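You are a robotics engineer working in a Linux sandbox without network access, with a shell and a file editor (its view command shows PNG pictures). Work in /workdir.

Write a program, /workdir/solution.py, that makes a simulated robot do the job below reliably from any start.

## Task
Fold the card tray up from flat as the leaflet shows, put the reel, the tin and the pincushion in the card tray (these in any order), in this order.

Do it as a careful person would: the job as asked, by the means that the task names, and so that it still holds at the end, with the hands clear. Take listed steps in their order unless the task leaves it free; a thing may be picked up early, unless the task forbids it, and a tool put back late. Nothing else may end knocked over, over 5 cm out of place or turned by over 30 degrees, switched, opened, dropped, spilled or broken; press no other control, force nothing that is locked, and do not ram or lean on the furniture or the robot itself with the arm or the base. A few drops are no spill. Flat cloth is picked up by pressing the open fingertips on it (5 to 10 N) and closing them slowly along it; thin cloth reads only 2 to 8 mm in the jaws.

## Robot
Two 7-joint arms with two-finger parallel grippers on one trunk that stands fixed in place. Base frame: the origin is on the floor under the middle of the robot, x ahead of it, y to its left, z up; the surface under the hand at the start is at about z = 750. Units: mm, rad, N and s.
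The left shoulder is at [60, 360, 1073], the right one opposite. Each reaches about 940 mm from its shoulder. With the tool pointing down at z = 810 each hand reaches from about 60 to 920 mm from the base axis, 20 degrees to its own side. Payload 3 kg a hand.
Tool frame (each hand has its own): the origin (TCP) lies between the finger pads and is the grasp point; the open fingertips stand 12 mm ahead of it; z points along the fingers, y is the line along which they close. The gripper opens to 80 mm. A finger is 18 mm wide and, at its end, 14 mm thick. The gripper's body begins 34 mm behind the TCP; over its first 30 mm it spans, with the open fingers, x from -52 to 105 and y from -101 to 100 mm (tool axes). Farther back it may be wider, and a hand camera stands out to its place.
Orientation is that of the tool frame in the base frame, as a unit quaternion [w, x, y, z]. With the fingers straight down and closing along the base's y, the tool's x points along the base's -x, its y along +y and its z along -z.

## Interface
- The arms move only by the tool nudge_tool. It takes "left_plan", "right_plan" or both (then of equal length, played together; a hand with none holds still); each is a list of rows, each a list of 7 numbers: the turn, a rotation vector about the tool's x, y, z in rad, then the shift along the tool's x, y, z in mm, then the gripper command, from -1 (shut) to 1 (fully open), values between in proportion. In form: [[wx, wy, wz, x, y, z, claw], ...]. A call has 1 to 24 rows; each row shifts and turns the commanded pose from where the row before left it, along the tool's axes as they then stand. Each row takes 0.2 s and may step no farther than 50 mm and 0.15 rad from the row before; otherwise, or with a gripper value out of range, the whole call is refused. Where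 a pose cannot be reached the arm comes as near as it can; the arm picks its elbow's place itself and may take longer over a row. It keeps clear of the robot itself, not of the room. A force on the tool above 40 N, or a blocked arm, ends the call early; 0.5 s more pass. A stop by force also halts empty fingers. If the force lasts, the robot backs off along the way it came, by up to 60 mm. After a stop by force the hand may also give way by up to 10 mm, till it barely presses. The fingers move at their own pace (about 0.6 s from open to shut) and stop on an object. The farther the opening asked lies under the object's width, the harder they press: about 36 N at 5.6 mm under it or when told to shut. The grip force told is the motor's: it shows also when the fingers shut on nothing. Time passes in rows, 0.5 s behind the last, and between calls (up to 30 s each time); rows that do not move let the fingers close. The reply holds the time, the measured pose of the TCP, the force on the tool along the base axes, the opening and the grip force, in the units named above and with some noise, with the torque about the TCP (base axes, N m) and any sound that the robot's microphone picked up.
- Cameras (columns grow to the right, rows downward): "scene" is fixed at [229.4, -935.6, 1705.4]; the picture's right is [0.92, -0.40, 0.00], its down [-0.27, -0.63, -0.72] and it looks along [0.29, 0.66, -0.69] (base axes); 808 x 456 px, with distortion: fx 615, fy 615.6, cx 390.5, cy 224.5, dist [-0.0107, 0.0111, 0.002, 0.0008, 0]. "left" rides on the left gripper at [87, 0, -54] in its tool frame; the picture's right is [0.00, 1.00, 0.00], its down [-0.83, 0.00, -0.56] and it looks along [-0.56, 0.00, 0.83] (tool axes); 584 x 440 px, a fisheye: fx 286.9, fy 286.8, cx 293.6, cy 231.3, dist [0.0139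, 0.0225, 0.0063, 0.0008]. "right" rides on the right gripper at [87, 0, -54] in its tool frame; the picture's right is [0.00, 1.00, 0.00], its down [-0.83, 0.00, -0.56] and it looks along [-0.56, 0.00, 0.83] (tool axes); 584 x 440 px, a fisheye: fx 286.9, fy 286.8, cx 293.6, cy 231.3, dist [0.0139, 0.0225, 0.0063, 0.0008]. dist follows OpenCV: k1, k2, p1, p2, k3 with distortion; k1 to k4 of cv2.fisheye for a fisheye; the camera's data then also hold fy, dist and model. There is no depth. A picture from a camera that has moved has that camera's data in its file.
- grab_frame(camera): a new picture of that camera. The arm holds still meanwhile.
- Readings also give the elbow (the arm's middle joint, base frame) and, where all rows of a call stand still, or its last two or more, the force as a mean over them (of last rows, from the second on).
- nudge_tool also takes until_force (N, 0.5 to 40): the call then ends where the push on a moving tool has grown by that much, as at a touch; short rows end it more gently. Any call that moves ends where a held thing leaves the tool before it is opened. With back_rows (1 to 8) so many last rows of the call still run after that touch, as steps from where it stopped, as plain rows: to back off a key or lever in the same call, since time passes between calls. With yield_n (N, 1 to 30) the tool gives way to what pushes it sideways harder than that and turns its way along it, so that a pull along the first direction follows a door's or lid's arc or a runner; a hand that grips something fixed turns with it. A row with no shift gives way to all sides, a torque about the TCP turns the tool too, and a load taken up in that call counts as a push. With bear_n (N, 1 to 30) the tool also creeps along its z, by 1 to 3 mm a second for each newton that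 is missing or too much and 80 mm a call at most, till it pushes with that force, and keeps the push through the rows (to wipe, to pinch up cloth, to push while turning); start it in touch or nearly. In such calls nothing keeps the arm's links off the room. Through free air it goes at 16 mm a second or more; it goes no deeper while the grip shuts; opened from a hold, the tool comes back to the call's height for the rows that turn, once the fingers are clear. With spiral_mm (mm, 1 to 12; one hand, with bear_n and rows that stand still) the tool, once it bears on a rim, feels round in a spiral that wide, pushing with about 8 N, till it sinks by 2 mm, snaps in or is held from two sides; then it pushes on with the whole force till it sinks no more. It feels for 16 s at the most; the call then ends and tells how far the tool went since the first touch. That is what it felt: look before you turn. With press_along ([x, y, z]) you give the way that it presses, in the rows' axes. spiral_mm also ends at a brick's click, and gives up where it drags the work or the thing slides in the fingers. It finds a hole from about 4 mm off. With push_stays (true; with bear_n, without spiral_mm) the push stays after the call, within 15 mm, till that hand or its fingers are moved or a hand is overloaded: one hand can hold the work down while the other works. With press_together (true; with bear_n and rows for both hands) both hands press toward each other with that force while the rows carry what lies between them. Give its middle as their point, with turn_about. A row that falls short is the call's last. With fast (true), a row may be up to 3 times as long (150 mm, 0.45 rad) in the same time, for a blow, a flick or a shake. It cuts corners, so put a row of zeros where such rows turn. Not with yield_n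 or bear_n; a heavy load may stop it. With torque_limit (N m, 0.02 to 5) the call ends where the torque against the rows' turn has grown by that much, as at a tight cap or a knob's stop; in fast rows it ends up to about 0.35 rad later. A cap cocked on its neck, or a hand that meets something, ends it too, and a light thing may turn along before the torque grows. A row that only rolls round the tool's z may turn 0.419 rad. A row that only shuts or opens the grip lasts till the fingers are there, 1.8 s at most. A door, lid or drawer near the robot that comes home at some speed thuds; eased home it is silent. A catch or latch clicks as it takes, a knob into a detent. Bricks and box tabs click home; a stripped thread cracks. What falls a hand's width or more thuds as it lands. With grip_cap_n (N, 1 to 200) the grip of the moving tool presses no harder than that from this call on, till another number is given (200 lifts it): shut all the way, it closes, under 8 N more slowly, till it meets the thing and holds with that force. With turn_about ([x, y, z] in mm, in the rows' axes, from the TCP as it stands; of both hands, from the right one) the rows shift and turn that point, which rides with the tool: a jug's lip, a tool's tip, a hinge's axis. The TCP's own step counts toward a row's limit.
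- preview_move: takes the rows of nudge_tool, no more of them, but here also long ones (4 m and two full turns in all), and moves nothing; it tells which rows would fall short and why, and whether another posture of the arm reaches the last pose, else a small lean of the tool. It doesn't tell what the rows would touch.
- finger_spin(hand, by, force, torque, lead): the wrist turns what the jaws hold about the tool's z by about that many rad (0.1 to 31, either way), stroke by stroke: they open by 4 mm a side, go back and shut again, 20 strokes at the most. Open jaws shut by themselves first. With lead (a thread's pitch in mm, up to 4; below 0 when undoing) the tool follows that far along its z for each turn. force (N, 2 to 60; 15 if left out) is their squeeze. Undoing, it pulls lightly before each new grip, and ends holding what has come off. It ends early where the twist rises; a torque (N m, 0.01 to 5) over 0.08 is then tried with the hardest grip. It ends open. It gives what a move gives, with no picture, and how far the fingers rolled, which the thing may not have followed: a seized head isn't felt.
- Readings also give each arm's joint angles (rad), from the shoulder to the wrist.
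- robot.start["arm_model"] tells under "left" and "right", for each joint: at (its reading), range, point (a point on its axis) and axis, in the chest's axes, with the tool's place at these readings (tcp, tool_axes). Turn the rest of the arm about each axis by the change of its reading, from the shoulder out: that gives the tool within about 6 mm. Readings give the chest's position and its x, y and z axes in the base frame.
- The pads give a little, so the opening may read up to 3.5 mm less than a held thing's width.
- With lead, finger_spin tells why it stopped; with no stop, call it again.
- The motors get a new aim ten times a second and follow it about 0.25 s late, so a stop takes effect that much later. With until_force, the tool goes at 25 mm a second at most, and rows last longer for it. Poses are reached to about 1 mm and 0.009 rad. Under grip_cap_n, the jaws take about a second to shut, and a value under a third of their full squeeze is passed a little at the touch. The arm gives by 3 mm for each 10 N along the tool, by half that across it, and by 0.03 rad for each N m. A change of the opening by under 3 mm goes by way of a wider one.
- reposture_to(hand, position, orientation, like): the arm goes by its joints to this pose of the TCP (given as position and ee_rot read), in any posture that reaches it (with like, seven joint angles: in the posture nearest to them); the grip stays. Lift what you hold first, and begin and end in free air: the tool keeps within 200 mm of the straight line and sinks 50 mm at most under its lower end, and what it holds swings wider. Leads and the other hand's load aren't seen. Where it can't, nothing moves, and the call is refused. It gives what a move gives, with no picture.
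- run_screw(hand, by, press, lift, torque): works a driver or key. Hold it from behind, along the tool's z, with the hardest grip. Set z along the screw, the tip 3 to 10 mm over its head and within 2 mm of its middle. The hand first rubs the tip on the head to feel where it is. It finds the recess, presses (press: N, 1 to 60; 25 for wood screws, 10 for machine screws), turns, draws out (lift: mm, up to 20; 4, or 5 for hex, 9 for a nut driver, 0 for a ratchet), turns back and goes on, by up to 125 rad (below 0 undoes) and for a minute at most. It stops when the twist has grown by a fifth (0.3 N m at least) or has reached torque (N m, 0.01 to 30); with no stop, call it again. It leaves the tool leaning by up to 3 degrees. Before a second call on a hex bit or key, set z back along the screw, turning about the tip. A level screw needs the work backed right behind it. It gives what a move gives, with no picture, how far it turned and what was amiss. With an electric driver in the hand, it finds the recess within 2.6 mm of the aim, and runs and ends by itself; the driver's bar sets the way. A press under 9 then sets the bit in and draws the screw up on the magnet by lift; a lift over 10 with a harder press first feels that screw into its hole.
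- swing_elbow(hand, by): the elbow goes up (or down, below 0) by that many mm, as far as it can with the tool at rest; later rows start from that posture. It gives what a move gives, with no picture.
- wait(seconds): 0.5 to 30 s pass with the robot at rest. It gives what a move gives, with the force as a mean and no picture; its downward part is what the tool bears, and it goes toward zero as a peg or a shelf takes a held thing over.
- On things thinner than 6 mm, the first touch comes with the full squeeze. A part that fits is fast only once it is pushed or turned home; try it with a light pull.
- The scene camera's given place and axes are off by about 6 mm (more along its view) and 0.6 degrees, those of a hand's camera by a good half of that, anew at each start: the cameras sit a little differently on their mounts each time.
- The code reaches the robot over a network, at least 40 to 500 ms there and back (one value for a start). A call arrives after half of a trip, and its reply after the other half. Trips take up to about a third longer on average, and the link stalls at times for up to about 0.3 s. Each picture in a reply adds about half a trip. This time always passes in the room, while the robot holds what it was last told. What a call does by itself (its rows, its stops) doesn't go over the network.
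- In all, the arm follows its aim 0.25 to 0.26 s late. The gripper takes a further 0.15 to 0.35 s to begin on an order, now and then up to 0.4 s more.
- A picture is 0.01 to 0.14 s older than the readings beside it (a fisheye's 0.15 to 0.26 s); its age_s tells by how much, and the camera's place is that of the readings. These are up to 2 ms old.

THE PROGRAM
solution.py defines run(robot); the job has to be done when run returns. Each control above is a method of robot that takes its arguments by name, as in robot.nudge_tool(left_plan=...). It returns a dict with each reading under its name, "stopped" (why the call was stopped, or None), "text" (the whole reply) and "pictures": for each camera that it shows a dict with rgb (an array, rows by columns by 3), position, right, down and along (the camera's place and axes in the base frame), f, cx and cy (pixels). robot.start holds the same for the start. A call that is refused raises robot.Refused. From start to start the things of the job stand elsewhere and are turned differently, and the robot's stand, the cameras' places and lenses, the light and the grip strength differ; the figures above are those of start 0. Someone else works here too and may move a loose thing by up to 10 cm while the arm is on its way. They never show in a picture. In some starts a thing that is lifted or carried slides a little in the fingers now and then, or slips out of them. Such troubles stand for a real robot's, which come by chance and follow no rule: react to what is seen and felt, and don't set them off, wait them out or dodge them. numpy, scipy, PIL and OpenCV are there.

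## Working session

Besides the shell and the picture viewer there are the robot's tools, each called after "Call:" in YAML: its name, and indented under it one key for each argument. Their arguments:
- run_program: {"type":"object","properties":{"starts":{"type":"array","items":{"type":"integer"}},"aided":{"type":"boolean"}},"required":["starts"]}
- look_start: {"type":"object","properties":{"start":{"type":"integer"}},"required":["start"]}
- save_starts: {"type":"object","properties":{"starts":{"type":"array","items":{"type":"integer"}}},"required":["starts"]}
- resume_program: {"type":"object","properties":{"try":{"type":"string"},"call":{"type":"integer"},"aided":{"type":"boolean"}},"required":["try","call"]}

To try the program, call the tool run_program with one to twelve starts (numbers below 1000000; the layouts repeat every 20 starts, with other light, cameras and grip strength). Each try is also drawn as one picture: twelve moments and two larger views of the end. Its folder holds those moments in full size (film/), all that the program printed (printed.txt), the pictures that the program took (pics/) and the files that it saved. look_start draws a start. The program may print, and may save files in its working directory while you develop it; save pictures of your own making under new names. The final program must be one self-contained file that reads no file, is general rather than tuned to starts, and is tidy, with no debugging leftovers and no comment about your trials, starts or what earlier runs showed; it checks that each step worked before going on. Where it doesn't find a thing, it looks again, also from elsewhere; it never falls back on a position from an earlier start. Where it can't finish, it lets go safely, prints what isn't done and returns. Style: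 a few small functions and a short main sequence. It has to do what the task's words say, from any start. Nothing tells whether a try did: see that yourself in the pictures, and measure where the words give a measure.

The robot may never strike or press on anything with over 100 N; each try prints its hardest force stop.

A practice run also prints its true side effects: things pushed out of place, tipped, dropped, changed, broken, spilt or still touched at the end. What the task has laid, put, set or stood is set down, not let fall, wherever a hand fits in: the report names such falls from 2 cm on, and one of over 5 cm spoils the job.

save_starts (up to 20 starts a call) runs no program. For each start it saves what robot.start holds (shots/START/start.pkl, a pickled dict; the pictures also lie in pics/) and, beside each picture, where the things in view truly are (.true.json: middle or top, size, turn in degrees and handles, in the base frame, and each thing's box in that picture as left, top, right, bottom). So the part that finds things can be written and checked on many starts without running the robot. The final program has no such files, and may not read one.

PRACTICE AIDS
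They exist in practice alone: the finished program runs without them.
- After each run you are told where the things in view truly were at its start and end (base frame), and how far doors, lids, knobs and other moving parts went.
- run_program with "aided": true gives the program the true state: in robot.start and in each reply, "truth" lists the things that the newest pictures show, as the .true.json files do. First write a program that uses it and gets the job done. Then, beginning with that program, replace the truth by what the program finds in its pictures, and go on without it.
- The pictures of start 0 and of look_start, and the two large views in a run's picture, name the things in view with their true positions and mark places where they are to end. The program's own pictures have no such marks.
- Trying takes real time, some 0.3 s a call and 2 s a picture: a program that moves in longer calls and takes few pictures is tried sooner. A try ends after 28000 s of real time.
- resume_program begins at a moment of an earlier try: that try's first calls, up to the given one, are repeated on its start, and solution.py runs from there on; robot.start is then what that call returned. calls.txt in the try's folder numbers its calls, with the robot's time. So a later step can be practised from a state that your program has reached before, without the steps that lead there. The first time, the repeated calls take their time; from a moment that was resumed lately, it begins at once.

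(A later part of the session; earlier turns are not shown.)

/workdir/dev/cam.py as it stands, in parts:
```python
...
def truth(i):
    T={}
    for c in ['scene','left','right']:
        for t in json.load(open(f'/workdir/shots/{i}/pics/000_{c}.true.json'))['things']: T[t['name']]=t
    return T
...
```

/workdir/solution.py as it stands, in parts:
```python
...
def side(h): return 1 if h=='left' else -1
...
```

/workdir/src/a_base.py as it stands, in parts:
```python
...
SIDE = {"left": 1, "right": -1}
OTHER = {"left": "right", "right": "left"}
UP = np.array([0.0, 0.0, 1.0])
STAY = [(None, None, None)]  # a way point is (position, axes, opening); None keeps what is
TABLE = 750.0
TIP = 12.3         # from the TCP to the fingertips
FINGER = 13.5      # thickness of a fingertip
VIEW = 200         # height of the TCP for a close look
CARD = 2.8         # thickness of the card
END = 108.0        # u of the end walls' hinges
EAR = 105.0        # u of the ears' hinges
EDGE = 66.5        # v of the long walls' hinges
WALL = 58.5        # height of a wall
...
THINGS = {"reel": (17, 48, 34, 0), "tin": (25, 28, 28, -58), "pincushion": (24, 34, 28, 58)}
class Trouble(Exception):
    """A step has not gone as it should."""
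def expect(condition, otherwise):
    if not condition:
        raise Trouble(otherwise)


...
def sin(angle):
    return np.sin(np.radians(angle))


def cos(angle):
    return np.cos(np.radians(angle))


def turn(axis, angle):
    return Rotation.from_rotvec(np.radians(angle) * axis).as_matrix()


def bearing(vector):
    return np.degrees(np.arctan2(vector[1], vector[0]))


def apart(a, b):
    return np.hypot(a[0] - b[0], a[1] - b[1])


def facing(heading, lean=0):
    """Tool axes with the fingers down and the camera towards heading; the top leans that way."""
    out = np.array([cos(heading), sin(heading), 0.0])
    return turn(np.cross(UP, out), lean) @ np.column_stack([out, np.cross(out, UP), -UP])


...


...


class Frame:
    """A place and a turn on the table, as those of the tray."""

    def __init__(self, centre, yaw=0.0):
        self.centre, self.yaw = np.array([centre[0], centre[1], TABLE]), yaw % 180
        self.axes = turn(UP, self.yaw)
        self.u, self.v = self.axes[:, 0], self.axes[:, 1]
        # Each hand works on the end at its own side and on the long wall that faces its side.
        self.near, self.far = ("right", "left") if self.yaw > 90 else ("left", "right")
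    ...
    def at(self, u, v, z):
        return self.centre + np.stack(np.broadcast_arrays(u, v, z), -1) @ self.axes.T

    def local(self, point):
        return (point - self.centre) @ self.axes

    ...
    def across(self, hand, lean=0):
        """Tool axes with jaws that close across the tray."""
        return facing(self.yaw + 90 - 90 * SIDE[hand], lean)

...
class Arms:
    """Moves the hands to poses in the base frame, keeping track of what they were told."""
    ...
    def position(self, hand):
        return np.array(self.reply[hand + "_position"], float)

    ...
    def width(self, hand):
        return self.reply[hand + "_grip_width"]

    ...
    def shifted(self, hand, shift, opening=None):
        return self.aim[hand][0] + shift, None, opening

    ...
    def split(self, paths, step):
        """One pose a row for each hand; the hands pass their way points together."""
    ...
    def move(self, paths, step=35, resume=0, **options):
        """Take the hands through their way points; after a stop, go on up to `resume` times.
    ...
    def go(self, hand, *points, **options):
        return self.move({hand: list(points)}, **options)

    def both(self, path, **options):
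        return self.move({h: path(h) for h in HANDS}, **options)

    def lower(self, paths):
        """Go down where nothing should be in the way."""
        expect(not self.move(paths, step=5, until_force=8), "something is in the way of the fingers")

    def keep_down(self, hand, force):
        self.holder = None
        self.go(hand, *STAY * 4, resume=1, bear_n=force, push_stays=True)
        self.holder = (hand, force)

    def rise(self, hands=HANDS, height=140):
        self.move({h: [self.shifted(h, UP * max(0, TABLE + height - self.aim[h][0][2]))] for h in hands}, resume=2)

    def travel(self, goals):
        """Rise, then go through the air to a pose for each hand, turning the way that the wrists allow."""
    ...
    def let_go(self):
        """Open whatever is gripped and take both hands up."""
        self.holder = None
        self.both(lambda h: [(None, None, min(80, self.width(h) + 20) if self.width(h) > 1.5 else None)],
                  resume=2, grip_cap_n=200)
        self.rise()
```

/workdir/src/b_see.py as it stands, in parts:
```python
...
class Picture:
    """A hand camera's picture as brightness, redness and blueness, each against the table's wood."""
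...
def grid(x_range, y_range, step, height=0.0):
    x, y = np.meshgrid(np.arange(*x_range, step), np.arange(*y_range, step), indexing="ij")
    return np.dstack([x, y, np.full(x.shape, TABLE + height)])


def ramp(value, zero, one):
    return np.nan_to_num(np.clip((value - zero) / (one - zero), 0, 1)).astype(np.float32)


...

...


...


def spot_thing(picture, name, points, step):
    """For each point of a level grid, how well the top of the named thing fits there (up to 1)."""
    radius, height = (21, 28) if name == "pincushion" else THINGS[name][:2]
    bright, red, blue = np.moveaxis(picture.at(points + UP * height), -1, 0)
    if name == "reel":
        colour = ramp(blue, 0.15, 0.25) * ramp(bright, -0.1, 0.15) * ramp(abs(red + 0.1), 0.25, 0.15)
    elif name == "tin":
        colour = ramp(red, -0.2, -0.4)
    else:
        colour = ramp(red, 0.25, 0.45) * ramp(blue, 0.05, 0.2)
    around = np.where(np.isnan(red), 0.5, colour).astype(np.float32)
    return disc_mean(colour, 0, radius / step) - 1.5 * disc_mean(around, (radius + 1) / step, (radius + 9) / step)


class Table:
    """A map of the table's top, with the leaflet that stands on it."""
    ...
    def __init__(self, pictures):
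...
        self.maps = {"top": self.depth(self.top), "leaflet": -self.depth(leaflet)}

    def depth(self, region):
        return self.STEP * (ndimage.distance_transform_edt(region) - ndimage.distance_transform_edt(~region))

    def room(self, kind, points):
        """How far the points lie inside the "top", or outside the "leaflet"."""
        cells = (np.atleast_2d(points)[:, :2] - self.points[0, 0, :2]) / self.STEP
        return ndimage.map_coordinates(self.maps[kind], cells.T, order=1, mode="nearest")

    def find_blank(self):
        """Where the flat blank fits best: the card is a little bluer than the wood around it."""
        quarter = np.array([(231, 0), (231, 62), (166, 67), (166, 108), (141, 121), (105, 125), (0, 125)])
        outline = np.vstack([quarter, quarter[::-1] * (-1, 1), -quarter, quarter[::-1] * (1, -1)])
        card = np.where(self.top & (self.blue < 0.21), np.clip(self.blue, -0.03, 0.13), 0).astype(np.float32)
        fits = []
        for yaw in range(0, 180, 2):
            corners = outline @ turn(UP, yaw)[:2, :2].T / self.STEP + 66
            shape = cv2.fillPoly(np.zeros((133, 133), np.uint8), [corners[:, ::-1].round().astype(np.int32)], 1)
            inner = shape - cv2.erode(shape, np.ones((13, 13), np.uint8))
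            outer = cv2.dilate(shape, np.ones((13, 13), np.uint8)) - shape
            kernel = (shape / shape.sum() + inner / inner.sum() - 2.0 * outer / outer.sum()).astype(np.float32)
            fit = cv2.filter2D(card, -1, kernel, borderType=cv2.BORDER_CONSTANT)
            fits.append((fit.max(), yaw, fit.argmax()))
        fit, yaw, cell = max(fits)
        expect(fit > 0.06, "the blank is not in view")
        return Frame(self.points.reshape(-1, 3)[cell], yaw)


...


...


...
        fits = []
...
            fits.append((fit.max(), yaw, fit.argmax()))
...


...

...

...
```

View /workdir/pics/v.png

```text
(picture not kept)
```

```bash
cd /workdir/src && python3 - <<'E'
s=open('b_see.py').read()
a=s.index("        self.points = grid((200, 1000)"); b=s.index("    def depth")
s=s[:a]+'''        self.points = grid((200, 1100), (-800, 800), self.STEP)
        views = [p.at(self.points)[..., 2] for p in pictures]
        self.blue = np.fmin.reduce(views)
        self.top = ndimage.binary_fill_holes(largest(self.blue < 0.21))
        behind = self.points[..., 0] - np.percentile(self.points[self.top][:, 0], 1)
        within = (behind > 200) & (behind < 640) & ndimage.binary_erosion(self.top.sum(0) > 50, iterations=8)
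        covered = [hull(largest(within & (blue > 0.21))) | np.isnan(blue) for blue in views]
        leaflet = np.all(covered, 0) & ~np.isnan(self.blue) | (behind > 640)
        self.top &= ~leaflet
        self.maps = {"top": self.depth(self.top), "leaflet": -self.depth(leaflet)}

'''+s[b:]
s=s.replace('''def spot_thing(''','''def largest(mask):
    parts, count = ndimage.label(ndimage.binary_opening(mask))
    return parts == (1 + np.argmax(np.bincount(parts.ravel())[1:]) if count else -1)


def hull(mask):
    filled = np.zeros(mask.shape, np.uint8)
    if mask.any():
        cv2.fillConvexPoly(filled, cv2.convexHull(cv2.findNonZero(mask.astype(np.uint8))), 1)
    return filled > 0


def spot_thing(''')
s=s.replace("        return Frame(self.points.reshape(-1, 3)[cell], yaw), fit\n","        expect(fit > 0.06, \"the blank is not in view\")\n        return Frame(self.points.reshape(-1, 3)[cell], yaw)\n")
s+='''
def line(start, end, beside):
    """Marks for a dark line on the tray: points on it, each with a point on either side."""
    points = np.linspace(start, end, 8)
    return np.stack([points, points + beside, points - np.array(beside)], 1)


def darkness(picture, marks):
    """For each set of marks in the base frame, how far each mark lies on a dark line (0 to 1)."""
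    bright = picture.at(marks.reshape(len(marks), -1, 3))[..., 0].reshape(marks.shape[:-1])
    return ramp(np.minimum(bright[..., 1], bright[..., 2]) - bright[..., 0], 0, 0.8)


def fit_marks(picture, guess, marks, reach):
    """The frame within reach of the guess in which the marks fit the picture best."""
    for span, step, swing, tick in ((reach, 2.5, 4 + reach / 8, 1.5), (3, 0.4, 1.5, 0.25)):
        shifts = grid((-span, span + 0.1), (-span, span + 0.1), step, -TABLE).reshape(-1, 3)
        fits = []
        for yaw in guess.yaw + np.arange(-swing, swing + 0.01, tick):
            placed = Frame(guess.centre, yaw).at(*np.moveaxis(marks, -1, 0))
            fit = darkness(picture, placed + shifts[:, None, None]).mean(1)
            fits.append((fit.max(), yaw, fit.argmax()))
        _, yaw, best = max(fits)
        guess = Frame(guess.centre + shifts[best], yaw)
    return guess, darkness(picture, guess.at(*np.moveaxis(marks, -1, 0))[None]).reshape(-1, 8).mean(1)


class Scene:
    """What the robot knows of the table, the tray and the things, and how it finds out."""

    def __init__(self, arms):
        self.arms, self.wood = arms, {}
        self.error = {h: np.zeros(3) for h in HANDS}  # of each camera's place, in tool axes
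        self.table = self.tray = self.picture = None
        self.things, self.packed, self.closed = {}, [], []

    def grab(self, hand):
        self.arms.go(hand, *STAY)
        data = self.arms.robot.grab_frame(camera=hand)["pictures"][hand]
        self.picture = Picture(data, self.arms.axes(hand) @ self.error[hand], self.wood.get(hand))
        self.wood.setdefault(hand, self.picture.wood)
        return self.picture

    def survey(self, x=450, y=260):
        """Look over the whole table from high up; map it and note the things that show."""
        self.arms.travel({h: (np.array([x, SIDE[h] * y, TABLE + 440]), facing(180), 80) for h in HANDS})
        pictures = [self.grab(h) for h in HANDS]
        self.table = self.table or Table(pictures)
        points = grid((200, 1100), (-800, 800), 2.0)
        on_table = self.table.room("top", points.reshape(-1, 3)).reshape(points.shape[:2]) > -10
        for name in THINGS:
            fit = np.max([spot_thing(p, name, points, 2.0) for p in pictures], 0) * on_table
            self.things.pop(name, None)
            if fit.max() > 0.55:
                self.things[name] = points.reshape(-1, 3)[fit.argmax()]

    def make_way(self, hand, point):
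        """The goal, if one is needed, that takes the other hand out of this hand's way."""
        other = OTHER[hand]
        if SIDE[other] * (self.arms.aim[other][0][1] - point[1]) > 320:
            return {}
        return {other: (np.array([min(point[0], 500), point[1] + SIDE[other] * 350, TABLE + 230]), facing(180), None)}

    def look(self, hand, point, heading):
        """A close picture, with the hand above the point."""
        point = within_reach(hand, point, 740)
        self.arms.travel({hand: (point + UP * VIEW, facing(heading), 80), **self.make_way(hand, point)})
        return self.grab(hand)

    def marks(self):
        """The dark lines that show on the tray: the slots at its open ends and, later, its rim."""
        lines = [line((SIDE[h] * 102.5, v * 21, CARD), (SIDE[h] * 102.5, v * 49, CARD), (5, 0, 0))
                 for h in HANDS if h not in self.closed for v in (1, -1)]
        if self.closed:
            lines += [line((u * 10, v * 68, 60), (u * 100, v * 68, 60), (0, 4, 0)) for u in (1, -1) for v in (1, -1)]
        return np.vstack(lines)

    def locate_tray(self, hand=None, twist=0):
        """Find the tray anew, looking again from where it seems to be until the two agree."""
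        hand = hand or self.tray.near
        for reach in (15, 130, 130, 130):
            guess = self.tray
            picture = self.look(hand, guess.centre, guess.yaw + 90 - SIDE[hand] * twist)
            self.tray, fits = fit_marks(picture, guess, self.marks(), reach)
            if fits.min() > 0.2 and apart(self.tray.centre, guess.centre) < 25:
                return self.tray
        raise Trouble("the tray is not found")

    def calibrate(self, hand):
        """Two looks at the blank, a quarter turn apart, tell how far the hand's camera is off."""
        seen = [(self.locate_tray(hand, twist).centre[:2], self.arms.axes(hand)[:2, :2]) for twist in (90, 0)]
        error = np.linalg.solve(seen[0][1] - seen[1][1], seen[1][0] - seen[0][0])
        expect(np.linalg.norm(error) < 15, "the blank has moved between two looks")
        self.error[hand][:2] += error

    def locate_thing(self, name, hand, heading=180):
        """Find the named thing from close by; if it is gone, from farther off and from elsewhere."""
        for stand in (None, (450, 260), (560, 400), (380, 180)):
            if stand:
                self.survey(*stand)
            for _ in range(2 if name in self.things else 0):
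                guess = self.things[name]
                picture = self.look(hand, guess, heading)
                points = guess + grid((-140, 140), (-140, 140), 1.0, -TABLE)
                fit = spot_thing(picture, name, points, 1.0)
                if fit.max() < 0.55:
                    break
                self.things[name] = points[fit > fit.max() - 0.02].mean(0)
                if apart(self.things[name], guess) < 40:
                    return self.things[name]
        raise Trouble(f"the {name} is not found")

'''
open('b_see.py','w').write(s)
s=open('a_base.py').read()
s=s.replace('''class Frame:''','''def shoulder(hand):
    return np.array([60.0, 360.0 * SIDE[hand], TABLE])


def within_reach(hand, point, reach):
    """The point on the table, drawn towards the hand's shoulder if it is farther off than reach."""
    return shoulder(hand) + (point - shoulder(hand)) * min(1, reach / apart(point, shoulder(hand)))


class Frame:''')
open('a_base.py','w').write(s)
E
cat > c_fold.py <<'E'

# ---------------------------------------------------------------- folding

def touch_table(arms, hand):
    """Feel for the table with the fingertips and stay just clear of it."""
    depth = arms.aim[hand][0][2] - (TABLE + TIP - 2.5)
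    if arms.go(hand, arms.shifted(hand, -UP * depth), step=1, until_force=2):
        expect(arms.position(hand)[2] < TABLE + TIP + 2.2, "the fingers have come down on the card")


def span(arms, way):
    return abs((arms.position("left") - arms.position("right")) @ way)


def clamp(arms, pusher, way, force, width):
    """Push the card against the other hand, then raise the force between the two by stages."""
    for stage in np.linspace(0, force, int(np.ceil(force / 9)) + 1)[1:]:
        for _ in range(3):
            if stage < 10:
                along = [float(x) for x in way @ arms.aim[pusher][1]]
                arms.go(pusher, *STAY * 5, resume=2, bear_n=float(stage), press_along=along)
            else:
                arms.both(lambda h: STAY * 5, resume=2, bear_n=float(stage), press_together=True)
            if -arms.force(pusher) @ way > 0.6 * stage:
                break
        expect(abs(span(arms, way) - width) < 8, "the card is not between the hands")


def slide_blank(scene, spot):
    """Take the blank between the two hands by the ends of its near ears and slide it to the spot."""
    arms, tray = scene.arms, clear_space(scene, spot)

    def beside_ear(frame, hand, u, z):
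        return frame.at(SIDE[hand] * u, 90, z), frame.across(hand, -2), 0

    arms.travel({h: beside_ear(tray, h, 190, 140) for h in HANDS})
    arms.both(lambda h: [beside_ear(tray, h, 183, 65)])
    arms.lower({h: [beside_ear(tray, h, 183, 18)] for h in HANDS})
    for hand in HANDS:
        touch_table(arms, hand)
    clamp(arms, tray.near, -SIDE[tray.near] * tray.u, 6, 350)
    grips = {h: tray.local(arms.aim[h][0]) + 7 * UP for h in HANDS}
    scene.tray = spot
    arms.both(lambda h: [(f.at(*grips[h]), f.across(h, -2), None) for f in tray.route(spot)] + STAY * 2,
              bear_n=6, press_together=True)
    arms.both(lambda h: [beside_ear(spot, h, 188, 20), beside_ear(spot, h, 192, 140)], step=20, resume=1)
    tray = scene.locate_tray()
    expect(apart(tray.centre, spot.centre) < 15 and abs(tray.yaw - spot.yaw) < 5, "the blank has not come along")


def at_wall(tray, hand, v, z, lean, u=0):
    """The pose that has the open fingertips' inner edge at v and z, outside the hand's long wall."""
    axes = tray.along(hand, lean)
    return tray.at(SIDE[hand] * u, tray.wall[hand] * v, z) - axes @ (-9, 0, TIP), axes, 80


def come_to_walls(arms, tray, v):
    arms.travel({h: at_wall(tray, h, 135, 125, 0, 90) for h in HANDS})
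    arms.both(lambda h: [at_wall(tray, h, v[h], 70, 0)])


def crease_walls(scene, stages):
    """Squeeze the blank between its long edges and lift these, so that the long walls start to fold.

    Each stage is a force and the height that the edges are lifted to with it.
    """
    def inward(z):
        return WALL - np.sqrt(WALL ** 2 - z ** 2)

    arms, tray = scene.arms, clear_space(scene)
    flat, height = len(stages) == 1, 0
    come_to_walls(arms, tray, dict.fromkeys(HANDS, 132))
    arms.lower({h: [at_wall(tray, h, 131, 5 if flat else 2, -3 if flat else 0)] + STAY for h in HANDS})
    for hand in HANDS if flat else ():
        touch_table(arms, hand)
    clamp(arms, tray.far, tray.v, stages[0][0], 266)
    for force, top in stages:
        arms.both(lambda h: [arms.shifted(h, UP * (z - height) - tray.wall[h] * tray.v * (inward(z) - inward(height)))
                             for z in range(height + 2, top + 1, 2)] + STAY, bear_n=force, press_together=True)
        height = top
    arms.both(lambda h: [arms.shifted(h, tray.wall[h] * tray.v * (8 + inward(height)) - UP * 0.55 * height),
                         at_wall(tray, h, 142, 20, 0)], step=8, resume=1)


def bend_wall(scene, hand, other_stands):
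    """Push the hand's long wall up and far past upright, so that it stays standing.

    The other hand waits low at the far side of the tray and keeps it from sliding.
    """
    def on_wall(angle):
        lean, below = np.interp(angle, (72, 120), (0, 25)), np.interp(angle, (45, 75, 135), (8, 12, 20))
        slope = max(angle, 90 - lean)
        v = EDGE + WALL * cos(angle) + CARD / 2 * sin(angle) - below * cos(slope)
        z = CARD / 2 * (1 - cos(angle)) + WALL * sin(angle) - below * sin(slope)
        return at_wall(tray, hand, v, max(z, 3), lean)

    arms, tray, other = scene.arms, clear_space(scene), OTHER[hand]
    stop = [(110, 20, 10), (82, 18, 20), (74, 18, 20), (65, 18, 20)] if other_stands else \
           [(133, 4, 0), (126, 4, 0), (122, 4, 2), (119, 4, 5)]
    come_to_walls(arms, tray, {hand: 133, other: stop[0][0]})
    arms.lower({hand: [at_wall(tray, hand, 133, 4, 0)], other: [at_wall(tray, other, *stop[0])]})
    arms.move({hand: [at_wall(tray, hand, 121, 4, 0)], other: [at_wall(tray, other, *p) for p in stop[1:]]}, step=10)
    for angles in ((25, 32, 38, 45, 55, 65, 75), (85, 95, 105, 115, 125), (133,), (141,), (148,)):
        arms.move({hand: [on_wall(a) for a in angles] + STAY * 2, other: STAY}, step=5)
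    arms.move({hand: [on_wall(a) for a in (125, 105, 85)] + [at_wall(tray, hand, 110, 35, 15)],
               other: [at_wall(tray, other, *p) for p in stop[::-1]]}, step=12, resume=1)
    arms.both(lambda h: [at_wall(tray, h, 135, 125, 0, 60)])


def hold_wall(scene, hand, ready):
    """Pinch the hand's long wall and keep the tray down by it; the other hand comes to `ready`."""
    arms, tray = scene.arms, scene.tray

    def astride(v, z):
        return tray.at(SIDE[hand] * 78, tray.wall[hand] * v, z), tray.across(hand), 60

    arms.travel({hand: astride(73, 130), OTHER[hand]: ready})
    arms.go(hand, astride(73, 85))
    arms.lower({hand: [astride(72, 50), astride(67, 32)]})
    arms.go(hand, (None, None, 0))
    expect(1.5 < arms.width(hand) < 4.5, "the long wall is not in the jaws")
    arms.keep_down(hand, 14)


def fold_ears(scene, hand):
    """Sweep the two ears at the hand's end inwards, well past square, with the shut fingers."""
    def finger(u, v, z):
        axes = tray.across(hand, 10)
        return tray.at(SIDE[hand] * u, v, z) - TIP * axes[:, 2], axes, 0

    def on_ear(wall, hinge, angle, z=30):
        clear = FINGER * abs(cos(angle)) + 9 * sin(angle) + 1.5
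        return finger(EAR + 42 * cos(angle) + clear * sin(angle),
                      wall * (hinge - 42 * sin(angle) + clear * cos(angle)), z)

    arms, tray = scene.arms, clear_space(scene)
    hold_wall(scene, OTHER[hand], finger(160, 0, 125))
    for wall, hinge, outside in ((-tray.wall[hand], EDGE, 95), (tray.wall[hand], 72, 108)):
        arms.go(hand, finger(147, wall * outside, 80))
        arms.lower({hand: [finger(147, wall * outside, 30)]})
        arms.go(hand, *[on_ear(wall, hinge, a) for a in (*range(0, 150, 15), 145, 155)], *STAY * 2, step=7, resume=1)
        arms.go(hand, *[on_ear(wall, hinge, a) for a in (130, 110, 90, 70, 55)], on_ear(wall, hinge, 55, 80),
                step=12, resume=1)
    arms.let_go()


def at_flap(tray, hand, u, z):
    """The pose that has the shut fingertips' inner edge at u and z."""
    return tray.at(SIDE[hand] * (u + FINGER), 0, z + TIP), tray.along(hand), 0


def around_flap(tray, hand, outer, inner):
    """The pose that has the pad of the outer fingertip at one (u, z) and that of the inner at another."""
    (u, z), gap = np.add(outer, inner) / 2, np.subtract(outer, inner)
    axes = turn(np.cross(UP, SIDE[hand] * tray.u), -bearing(gap)) @ tray.along(hand)
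    return tray.at(SIDE[hand] * u, 0, z) - TIP * axes[:, 2], axes, np.hypot(*gap)


def on_inner_wall(angle, length):
    """(u, z) on the inner wall, this far from the fold, when it has come this far from upright."""
    return 104 - length * sin(angle) + CARD / 2 * cos(angle), 65 + length * cos(angle) + CARD / 2 * sin(angle)


def start_flap(arms, tray, hand):
    """Press on the flap's edge and swing it up, so that afterwards the fingers can get under it."""
    def outward(angle):
        return SIDE[hand] * tray.u * cos(angle) + UP * sin(angle)

    def press(path, force, angle, **options):
        along = [float(x) for x in -outward(angle) @ arms.aim[hand][1]]
        arms.go(hand, *path, bear_n=force, press_along=along, **options)

    arms.go(hand, at_flap(tray, hand, 237, 55))
    arms.lower({hand: [at_flap(tray, hand, 237, 5)] + STAY})
    touch_table(arms, hand)
    press([arms.shifted(hand, UP * 0.5)] + STAY * 6, 6, 0, resume=2)
    expect(abs(abs(tray.local(arms.position(hand))[0]) - FINGER - 229) < 6, "the flap's edge is not felt")
    for start, end in ((0, 20), (20, 38), (38, 55)):
        press([arms.shifted(hand, 63 * (outward(a) - outward(start))) for a in np.linspace(start, end, 8)[1:]] + STAY,
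              9, (start + end) / 2)
    arms.go(hand, at_flap(tray, hand, 222, 38), at_flap(tray, hand, 242, 22), step=8)


def raise_flap(arms, tray, hand):
    """Stand the flap up against the ears and get its fold between the fingers."""
    def under_flap(angle):
        length = np.interp(angle, (8, 25), (120, 114))
        return at_flap(tray, hand, END + length * cos(angle), max(3, length * sin(angle) - 14))

    arms.go(hand, at_flap(tray, hand, 240, 3), at_flap(tray, hand, 227, 3), step=8, resume=1)
    arms.go(hand, *[under_flap(a) for a in range(12, 93, 8)], at_flap(tray, hand, 88, 104),
            at_flap(tray, hand, 73, 99), *STAY * 2, step=8, resume=1)
    arms.go(hand, around_flap(tray, hand, (146, 99), (86, 99)),
            around_flap(tray, hand, (132, 57), on_inner_wall(52, 32)), *STAY * 2, step=6, resume=2)
    arms.go(hand, around_flap(tray, hand, (116, 53), on_inner_wall(70, 36)),
            around_flap(tray, hand, (111, 49), on_inner_wall(82, 35)), *STAY * 2, step=5, resume=2)


def draw_walls_in(arms, tray, hand):
    """Press on the two ears at the hand's end and draw them together, so that both long walls stand upright."""
    def over_ears(z):
        return tray.at(SIDE[hand] * 107, 0, z + TIP), tray.across(hand), 80

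    arms.holder = None
    arms.go(hand, (None, None, 40))
    arms.rise([hand], 90)
    arms.go(hand, over_ears(78), over_ears(68), *STAY)
    arms.go(hand, *STAY * 5, resume=1, bear_n=7)
    expect(abs(arms.position(hand)[2] - TABLE - TIP - 61) < 6, "the ears are not felt")
    for opening in (70, 60, 48):
        arms.go(hand, arms.shifted(hand, -1.2 * UP, opening), *STAY * 2, resume=1)
        arms.keep_down(hand, 10)


def tuck_flap(arms, tray, hand):
    """Pinch the inner wall down into the tray and press on the fold with the palm till the tabs click."""
    def upright(u, z, opening):
        return tray.at(SIDE[hand] * u, 0, z), tray.along(hand), opening

    for z, angle in ((44, 100), (38, 125), (34, 150)):
        arms.go(hand, around_flap(tray, hand, (110, z), on_inner_wall(angle, 33)), *STAY * 2, step=5, resume=3)
    arms.go(hand, upright(104, 45, 0), *STAY * 2, step=3, resume=3)
    arms.heard = ""
    for _ in range(5):
        arms.go(hand, *STAY * 4, resume=2, grip_cap_n=200)
        arms.go(hand, *STAY * 4, resume=2, grip_cap_n=9)
        for force in (10, 19, 27, 2):
            arms.go(hand, *STAY * 5, resume=2, bear_n=force)
        if arms.heard.count("click") >= 2:
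            return
    raise Trouble("the tabs have not clicked")


def close_end(scene, hand):
    """Roll the flap at the hand's end over the ears and lock it in the floor."""
    arms, tray = scene.arms, clear_space(scene)
    hold_wall(scene, OTHER[hand], at_flap(tray, hand, 237, 125))
    start_flap(arms, tray, hand)
    raise_flap(arms, tray, hand)
    if not scene.closed:
        draw_walls_in(arms, tray, OTHER[hand])
    tuck_flap(arms, tray, hand)
    scene.closed.append(hand)
    arms.let_go()

E
cat > d_things.py <<'E'

# ---------------------------------------------------------------- making room

# Boxes about the tray's middle that the card and the hands sweep: half length, half width, underside.
SLIDING = ((233, 69, 0), (195, 127, 0), (215, 195, 44), (292, 120, 44))
FOLDING = ((272, 75, 0), (175, 135, 0), (62, 200, 0), (355, 35, 44), (275, 110, 44), (105, 175, 44), (30, 250, 44))
# (u, v) of the farthest points that the card and the hands reach, and of those that need the table.
REACHES = np.array([(235, 65), (170, 112), (165, 170), (335, 22), (95, 155), (15, 232)])
FOOTING = np.array([(47, 155), (255, 0), (110, 70)])


def in_the_way(name, point, route, margin):
    """Would the thing, at this point, hinder sliding the blank along the route or folding it at the end?"""
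    radius, height = THINGS[name][:2]
    for frame, boxes in [(f, SLIDING) for f in route if len(route) > 1] + [(route[-1], FOLDING)]:
        u, v, _ = abs(frame.local(point))
        if any(np.hypot(max(0, u - a), max(0, v - b)) < radius + margin and height > z for a, b, z in boxes):
            return True
    return False


def choose_spot(scene):
    """Where to fold: turned so that each arm has a long wall of its own, and clear of all else."""
    def lack(kind, frame, points):
        u, v = np.vstack([points * signs for signs in itertools.product((1, -1), repeat=2)]).T
        return max(0, 15 - scene.table.room(kind, frame.at(u, v, 0)).min())

    def cost(spot):
        route = scene.tray.route(spot)
        crowded = sum(in_the_way(name, point, route[::3] + [spot], 20) for name, point in scene.things.items())
        return (8 * lack("leaflet", spot, REACHES) + 3 * lack("top", spot, FOOTING) + 60 * crowded
                + (apart(spot.centre, (540, 0)) / 12) ** 2 + 0.5 * abs(spot.yaw - scene.tray.yaw))

    return min((Frame((x, y), yaw) for x in range(420, 670, 10) for y in range(-100, 101, 20) for yaw in (55, 125)),
               key=cost)


def choose_parking(scene, name, hand, route):
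    """The nearest free place on the table for a thing that is in the way."""
    points = grid((300, 800), (-700, 700), 15.0).reshape(-1, 3)
    points = points[(scene.table.room("top", points) > 55) & (scene.table.room("leaflet", points) > 120)]
    for point in sorted(points, key=lambda p: apart(p, scene.things[name])):
        if (300 < apart(point, shoulder(hand)) < 700 and not in_the_way(name, point, route, 45)
                and all(apart(point, p) > 95 for other, p in scene.things.items() if other != name)):
            return point
    raise Trouble(f"there is no room for the {name}")


def clear_space(scene, spot=None):
    """Find the tray, and set aside whatever stands in the way of the work on it."""
    while True:
        tray = scene.locate_tray()
        route = tray.route(spot) if spot else [tray]
        blocking = [n for n, point in scene.things.items() if in_the_way(n, point, route, 20 if spot else 0)]
        if not blocking:
            return tray
        for name in sorted(blocking, key=lambda n: -apart(scene.things[n], tray.centre)):
            attempt(set_aside, scene, name, route)


# ---------------------------------------------------------------- the things

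def hand_for(scene, name):
    if name not in scene.things:
        scene.locate_thing(name, "right")
    return "left" if scene.things[name][1] > scene.tray.centre[1] else "right"


def grasp_axes(scene, name, hand, point):
    """Tool axes that keep the fingers off the thing's neighbours, and the hand off the leaflet."""
    others = [(p, THINGS[n][0]) for n, p in scene.things.items() if n != name]
    usual = scene.tray.yaw + 90 - 90 * SIDE[hand]

    def merit(heading):
        x, y, _ = facing(heading).T
        fingers = [point + k * y for k in (-58, -42, 42, 58)]
        gaps = [apart(f, p) - radius - 12 for f in fingers for p, radius in others]
        gaps += [max(abs(scene.tray.local(f))[:2] - (END, EDGE)) - 12 for f in fingers if scene.closed]
        body = [point + 100 * y, point - 100 * y, point + 105 * x, point - 50 * x]
        return min([20, *gaps, scene.table.room("leaflet", body).min() - 20]) - abs(heading - usual) / 30

    return facing(max(180 - SIDE[hand] * np.arange(-60, 151, 10), key=merit))


def pick_up(scene, name, hand):
    """Grasp the thing from above and lift it a little."""
    arms, (radius, _, grasp, _) = scene.arms, THINGS[name]
    point = scene.locate_thing(name, hand)
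    axes = grasp_axes(scene, name, hand, point)
    arms.travel({hand: (point + UP * 125, axes, min(80, 2 * radius + 30))})
    points = point + grid((-50, 50), (-50, 50), 1.0, -TABLE)
    fit = spot_thing(scene.grab(hand), name, points, 1.0)
    expect(fit.max() > 0.55 and apart(points.reshape(-1, 3)[fit.argmax()], point) < 9, f"the {name} has moved")
    arms.go(hand, (point + UP * 70, None, None))
    arms.lower({hand: [(point + UP * grasp, None, None)] + STAY})
    arms.go(hand, (None, None, 0))
    expect(abs(arms.width(hand) - 2 * radius + 2) < 9, f"the {name} is not in the jaws")
    arms.go(hand, arms.shifted(hand, 14 * UP), step=8)


def carry(scene, name, hand, goal, axes, over=None):
    """Take the held thing to above the goal: low while the way is free, else over what is in it."""
    def free(point):
        gaps = [apart(point, p) - THINGS[n][0] for n, p in scene.things.items() if n != name]
        gaps += [max(abs(scene.tray.local(point))[:2] - (END, EDGE))] if scene.closed else []
        return min(gaps, default=99) > 62 and scene.table.room("top", point)[0] > 20

    arms, grasp = scene.arms, THINGS[name][2]
    start = arms.aim[hand][0] * (1, 1, 0) + UP * TABLE
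    low = list(itertools.takewhile(free, np.linspace(start, goal, 40)))
    path = [(p + UP * (grasp + 14), None, None) for p in low[-1:]]
    if len(low) < 40:
        path += [(p + UP * (grasp + 78), a, None) for p, a in (((low or [start])[-1], None), (goal, axes))]
    arms.go(hand, *path, (goal + UP * (grasp + 14), axes, None) if len(low) == 40 else STAY[0], *STAY, step=25)
    expect(arms.width(hand) > 2 * THINGS[name][0] - 12, f"the {name} has slipped out")


def set_down(arms, hand, height):
    """Lower the held thing till it stands, at about this height of the TCP, and open."""
    depth = arms.aim[hand][0][2] - TABLE - height + 6
    stands = arms.go(hand, arms.shifted(hand, -UP * depth), step=3, until_force=3)
    arms.go(hand, (None, None, min(80, arms.width(hand) + 14)), *STAY)
    arms.rise([hand])
    return stands


def set_aside(scene, name, route):
    hand = hand_for(scene, name)
    goal = choose_parking(scene, name, hand, route)
    pick_up(scene, name, hand)
    carry(scene, name, hand, goal, grasp_axes(scene, name, hand, goal))
    set_down(scene.arms, hand, THINGS[name][2])
    scene.things[name] = goal
    scene.locate_thing(name, hand)


def put_in(scene, name):
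    tray, hand = scene.locate_tray(), hand_for(scene, name)
    goal = tray.at(THINGS[name][3], 0, 0)
    pick_up(scene, name, hand)
    scene.arms.move(scene.make_way(hand, goal) and {h: [g] for h, g in scene.make_way(hand, goal).items()}
                    or {hand: STAY})
    carry(scene, name, hand, goal, tray.across(hand))
    set_down(scene.arms, hand, THINGS[name][2] + CARD)
    scene.things[name] = goal
    u, v, _ = abs(tray.local(scene.locate_thing(name, hand, tray.yaw + 90)))
    expect(u < 85 and v < 50, f"the {name} is not in the tray")


# ---------------------------------------------------------------- the job

def attempt(step, scene, *details):
    """Do a step; where it goes wrong, let go and begin it again."""
    for left in (3, 2, 1, 0):
        try:
            return step(scene, *details)
        except Trouble as trouble:
            print(f"{step.__name__}: {trouble}")
            scene.arms.let_go()
            if not left:
                raise


def get_bearings(scene):
    scene.survey()
    scene.tray = scene.table.find_blank()
    for hand in HANDS:
        scene.calibrate(hand)


def fold_tray(scene):
    spot = choose_spot(scene)
    attempt(slide_blank, scene, spot)
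    attempt(crease_walls, scene, [(27, 24)])
    attempt(crease_walls, scene, [(26, 16), (18, 32)])
    attempt(bend_wall, scene, spot.near, False)
    attempt(bend_wall, scene, spot.far, True)
    for step in (fold_ears, close_end):
        for hand in (spot.near, spot.far):
            attempt(step, scene, hand)


def run(robot):
    scene = Scene(Arms(robot))
    try:
        attempt(get_bearings, scene)
        fold_tray(scene)
        for name in THINGS:
            attempt(put_in, scene, name)
    except Trouble as trouble:
        print("Not finished:", trouble)
    scene.arms.rise(height=220)
E
cat > z_dbg.py <<'E'

# ================= debug layer
import json as _json, time as _time
np.set_printoptions(precision=1,suppress=True,linewidth=170)
_T={}; _log=open('log.txt','w'); _shots=[]
def _p(*a): print(*a,file=_log,flush=True)
def _take(rep):
    t=rep.get('truth')
    if t:
        if isinstance(t,dict): t=t.get('things',t)
        for x in _T.values(): x['old']=True
        for x in t: _T[x['name']]=x
def _angles():
    return ' '.join(''.join(w[0] for w in n[10:].split()).upper()+'=%d'%t['now']+('?' if t.get('old') else '') for n,t in sorted(_T.items()) if 'now' in t and abs(t['now'])>0.9)
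class _Robot:
    def __init__(s,r): s.r=r; s.start=r.start; s.Refused=r.Refused; s.n=0; _take(r.start); s.scene=None
    def nudge_tool(s,**k):
        import sys
        f=sys._getframe(1); names=[]
        while f:
            if f.f_code.co_name not in ('send','move','go','both','attempt','<lambda>','<dictcomp>','<listcomp>','run','_run0','w'): names.append(f.f_code.co_name)
            f=f.f_back
        rep=s.r.nudge_tool(**k); s.n+=1; F=s.scene.tray or Frame((0,0),0)
        ex=[l[:200] for l in rep['text'].split('\n') if not l.startswith(('stops so far','left_','right_','clock','chest','left joints allow','right joints allow')) and 'as much as was asked' not in l]
        _p(s.n,'<'.join(names[:2]),{a:(round(b,1) if isinstance(b,float) else b) for a,b in k.items() if 'plan' not in a and a!='press_along'} or '',' | '.join(f"{h[0]}{'*' if h+'_plan' in k else ''} p{F.local(np.array(rep[h+'_position']))} F{np.array(rep[h+'_contact_force'])@F.axes} w{rep[h+'_grip_width']}" for h in HANDS),ex or '')
        return rep
    def grab_frame(s,camera):
        rep=s.r.grab_frame(camera=camera); s.n+=1; _take(rep); sc=s.scene
        d=rep['pictures'][camera]; cv2.imwrite(f'shot_{s.n:03d}.png',np.asarray(d['rgb'])[...,::-1])
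        _json.dump({'cam':{k:(np.asarray(v).tolist()) for k,v in d.items() if k!='rgb'},'hand':camera,'truth':_T,'closed':sc.closed,'shift':(sc.arms.axes(camera)@sc.error[camera]).tolist(),'guess':[*sc.tray.centre[:2],sc.tray.yaw] if sc.tray else None},open(f'shot_{s.n:03d}.json','w'))
        _p(s.n,'LOOK',camera,_angles()); return rep
_S0=Scene.__init__
def _init(s,arms): _S0(s,arms); arms.robot.scene=s
Scene.__init__=_init
_fit0=fit_marks; CHEAT=False
def fit_marks(picture,guess,marks,reach):
    F,fits=_fit0(picture,guess,marks,reach); t=_T.get('card tray')
    e=f" err {(F.centre-t['centre'])@F.axes[:,:2]} {(F.yaw-t['yaw']+90)%180-90:.1f}" if t else ''
    _p('   FIT',reach,F.centre[:2],round(F.yaw,1),(fits*100).astype(int),e)
    if CHEAT and t and (fits.min()<0.2 or apart(F.centre,t['centre'])>8): _p('   CHEAT'); return Frame(t['centre'],t['yaw']),np.ones(4)
    return F,fits
_att0=attempt
def attempt(step,scene,*d):
    _p('=====',step.__name__,[x for x in d if isinstance(x,(str,bool))],'t',scene.arms.reply['clock'],{n:p[:2] for n,p in scene.things.items()},*[f'{x.centre[:2]} {x.yaw}' for x in d if isinstance(x,Frame)])
    return _att0(step,scene,*d)
_e0=Trouble.__init__
def _einit(s,*a): _e0(s,*a); _p('   TROUBLE',*a)
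Trouble.__init__=_einit
_run0=run
def run(robot): _run0(_Robot(robot))
E
cd /workdir; cat > dev/b.sh <<'E'
#!/bin/bash
# b.sh [dbg [extra]] : build solution.py
cd /workdir/src; cat a_base.py b_see.py c_fold.py d_things.py > ../solution.py
if [ "$1" = dbg ]; then cat z_dbg.py >> ../solution.py; [ -n "$2" ] && echo -e "$2" >> ../solution.py; fi
python3 -c "compile(open('/workdir/solution.py').read(),'s','exec')"
E
chmod +x dev/b.sh
cat > dev/t1.py <<'E'
import sys,time; sys.path.insert(0,'/workdir/dev')
import cam
exec(''.join(open('/workdir/src/'+f).read() for f in ('a_base.py','b_see.py','c_fold.py','d_things.py')))
tiles=[]
for i in range(20):
    s=cam.start(i); T=cam.truth(i); t0=time.time()
    P=[Picture(s['pictures'][h]) for h in HANDS]; sc=Scene(None); tb=sc.table=Table(P); sc.tray=tb.find_blank()
    sc.things={n:np.array([*T[n]['centre'][:2],750.]) for n in THINGS}
    G=choose_spot(sc); route=sc.tray.route(G); out=f'{i} blank {sc.tray.centre[:2]} {sc.tray.yaw} spot {G.centre[:2]} {G.yaw}'
    im=np.ascontiguousarray(np.dstack([tb.top*120,np.nan_to_num(tb.blue*500+60).clip(0,255),(tb.maps['leaflet']<0)*255]).astype(np.uint8)[::-1,::-1])
    px=lambda p:(int((800-p[1])/4),int((1100-p[0])/4))
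    for a,b,z in FOLDING: cv2.polylines(im,[np.array([px(G.at(a*i,b*j,0)) for i,j in((1,1),(1,-1),(-1,-1),(-1,1))])],True,(255,255,255) if z==0 else (150,150,150))
    for n in THINGS:
        cv2.circle(im,px(sc.things[n]),6,(0,0,255))
        if in_the_way(n,sc.things[n],route,20):
            try: p=choose_parking(sc,n,hand_for(sc,n),route); cv2.line(im,px(p),px(sc.things[n]),(0,0,255),2); sc.things[n]=p; out+=f' park {n} {p[:2]}'
            except Trouble as e: out+=' '+str(e)
    print(out,f'{time.time()-t0:.1f}s'); tiles.append(im)
cv2.imwrite('/workdir/pics/v.png',np.vstack([np.hstack(tiles[r*4:r*4+4]) for r in range(5)]))
E
python3 dev/t1.py; dev/b.sh dbg "CHEAT=True"
```

```text
0 blank [560. -32.] 78 spot [560.   0.] 55 0.6s
1 blank [512. 108.] 88 spot [460.   0.] 125 park reel [ 360. -325.] park tin [ 465. -310.] 0.6s
2 blank [544.  44.] 120 spot [560.  20.] 125 park reel [ 690. -340.] 0.6s
3 blank [688. -68.] 98 spot [640.  20.] 55 park pincushion [750. 365.] 0.6s
4 blank [560.  60.] 70 spot [520.  80.] 55 0.6s
5 blank [620.  16.] 74 spot [560.   0.] 55 park reel [ 600. -370.] park pincushion [465. 230.] 0.6s
6 blank [ 564. -180.] 82 spot [520. -80.] 55 park reel [ 405. -520.] 0.6s
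7 blank [612.   4.] 110 spot [600. -40.] 125 park reel [ 510. -370.] park tin [ 630. -340.] 0.6s
8 blank [540.  28.] 100 spot [550. -20.] 55 park reel [ 720. -310.] 0.5s
9 blank [652. -36.] 34 spot [610.   0.] 55 park reel [ 690. -340.] 0.6s
10 blank [560. -12.] 130 spot [540.   0.] 55 park reel [ 420. -370.] 0.6s
11 blank [528.  68.] 74 spot [570.  20.] 55 park reel [ 570. -325.] 0.5s
12 blank [468. -28.] 62 spot [420. -20.] 55 park reel [ 465. -400.] 0.5s
13 blank [436.  52.] 64 spot [430.   0.] 55 0.5s
14 blank [572. -28.] 134 spot [570.   0.] 125 park reel [ 630. -370.] 0.5s
15 blank [636. 184.] 132 spot [610.  40.] 125 park tin [ 525. -205.] 0.5s
16 blank [736. -20.] 96 spot [660.   0.] 55 0.6s
17 blank [644.  60.] 60 spot [560.  60.] 55 0.6s
18 blank [452.  72.] 98 spot [560.  40.] 125 park reel [ 660. -325.] 0.5s
19 blank [464.  60.] 110 spot [420.  40.] 125 park reel [ 480. -340.] park pincushion [480. 365.] 0.5s
```

Call:
run_program:
  starts: [0]
  aided: true

```text
start 0: the program ran to its end; ended at 619 s after 328 calls; force stops 0; side effects: none; picture: runs/043_start0/film.png
truly, at the start (base frame, mm): card tray middle [562.0, -28.0, 751.0], turned 78.0 degrees; reel middle [585.0, -404.0, 774.0], turned -109.0 degrees; card tray inside top [558.0, -28.0, 753.0], turned 78.0 degrees; tin middle [502.0, -370.0, 764.0], turned 116.0 degrees; pincushion middle [598.0, 286.0, 767.0], turned 129.0 degrees; card tray left inner wall middle [521.0, -226.0, 751.0], turned to 0.0 degrees (shut 90.0, open 0.0); card tray right wall top middle [597.0, 138.0, 751.0], turned to 0.0 degrees (shut 90.0, open 0.0); card tray right inner wall middle [603.0, 169.0, 751.0], turned to 0.0 degrees (shut 90.0, open 0.0); card tray right outer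 wall middle [590.0, 106.0, 751.0], turned to 0.0 degrees (shut 90.0, open 0.0); card tray right back ear middle [497.0, 123.0, 751.0], turned to 0.0 degrees (shut 90.0, open 0.0); card tray left wall top middle [528.0, -195.0, 751.0], turned to 0.0 degrees (shut 90.0, open 0.0); card tray left outer wall middle [534.0, -163.0, 751.0], turned to 0.0 degrees (shut 90.0, open 0.0); card tray left front ear middle [627.0, -179.0, 751.0], turned to 0.0 degrees (shut 90.0, open 0.0); card tray right front ear middle [682.0, 84.0, 751.0], turned to 0.0 degrees (shut 90.0, open 0.0); card tray left back ear middle [443.0, -141.0, 751.0], turned to 0.0 degrees (shut 90.0, open 0.0); card tray back wall middle [468.0, -9.0, 751.0], turned to 0.0 degrees (shut 90.0, open 0.0)
truly, at the end (base frame, mm): card tray middle [550.0, -10.0, 751.0], turned 58.0 degrees; reel middle [548.0, -9.0, 777.0], turned -81.0 degrees; card tray inside top [546.0, -8.0, 753.0], turned 58.0 degrees; tin middle [520.0, -57.0, 767.0], turned 114.0 degrees; pincushion middle [583.0, 43.0, 770.0], turned 124.0 degrees; card tray right wall top middle [606.0, 79.0, 810.0], turned to 88.2 degrees (shut 90.0, open 0.0); card tray right inner wall middle [604.0, 76.0, 781.0], turned to 91.1 degrees (shut 90.0, open 0.0); card tray right outer wall middle [608.0, 82.0, 781.0], turned to 89.5 degrees (shut 90.0, open 0.0); card tray right front ear middle [639.0, 58.0, 782.0], turned to 89.5 degrees (shut 90.0, open 0.0); card tray right back ear middle [575.0, 98.0, 779.0], turned to 89.6 degrees (shut 90.0, open 0.0); card tray back wall middle [494.0, 26.0, 781.0], turned to 90.4 degrees (shut 90.0, open 0.0); card tray front wall middle [608.0, -47.0, 781.0], turned to 85.2 degrees (shut 90.0, open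 0.0); card tray left wall top middle [493.0, -99.0, 810.0], turned to 86.8 degrees (shut 90.0, open 0.0); card tray left inner wall middle [495.0, -96.0, 781.0], turned to 92.5 degrees (shut 90.0, open 0.0); card tray left outer wall middle [491.0, -102.0, 781.0], turned to 89.5 degrees (shut 90.0, open 0.0); card tray left front ear middle [526.0, -120.0, 782.0], turned to 89.5 degrees (shut 90.0, open 0.0)
truly, parts that move: card tray left inner wall turns from 90 (shut) to 0 (open) degrees: 0 at the start, 0 to 110.3 on the way, 92.5 at the end; card tray right wall top turns from 90 (shut) to 0 (open) degrees: 0 at the start, 0 to 98.8 on the way, 88.2 at the end; card tray right inner wall turns from 90 (shut) to 0 (open) degrees: 0 at the start, 0 to 106 on the way, 91.1 at the end; card tray right outer wall turns from 90 (shut) to 0 (open) degrees: 0 at the start, 0 to 90.4 on the way, 89.5 at the end; card tray right back ear turns from 90 (shut) to 0 (open) degrees: 0 at the start, -5.6 to 153 on the way, 89.6 at the end; card tray left wall top turns from 90 (shut) to 0 (open) degrees: 0 at the start, 0 to 93.9 on the way, 86.8 at the end; card tray left outer wall turns from 90 (shut) to 0 (open) degrees: 0 at the start, -0.1 to 90.4 on the way, 89.5 at the end; card tray left front ear turns from 90 (shut) to 0 (open) degrees: 0 at the start, -4.5 to 152.5 on the way, 89.5 at the end
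slide_blank: the blank has not come along
put_in: the pincushion is not in the jaws
```

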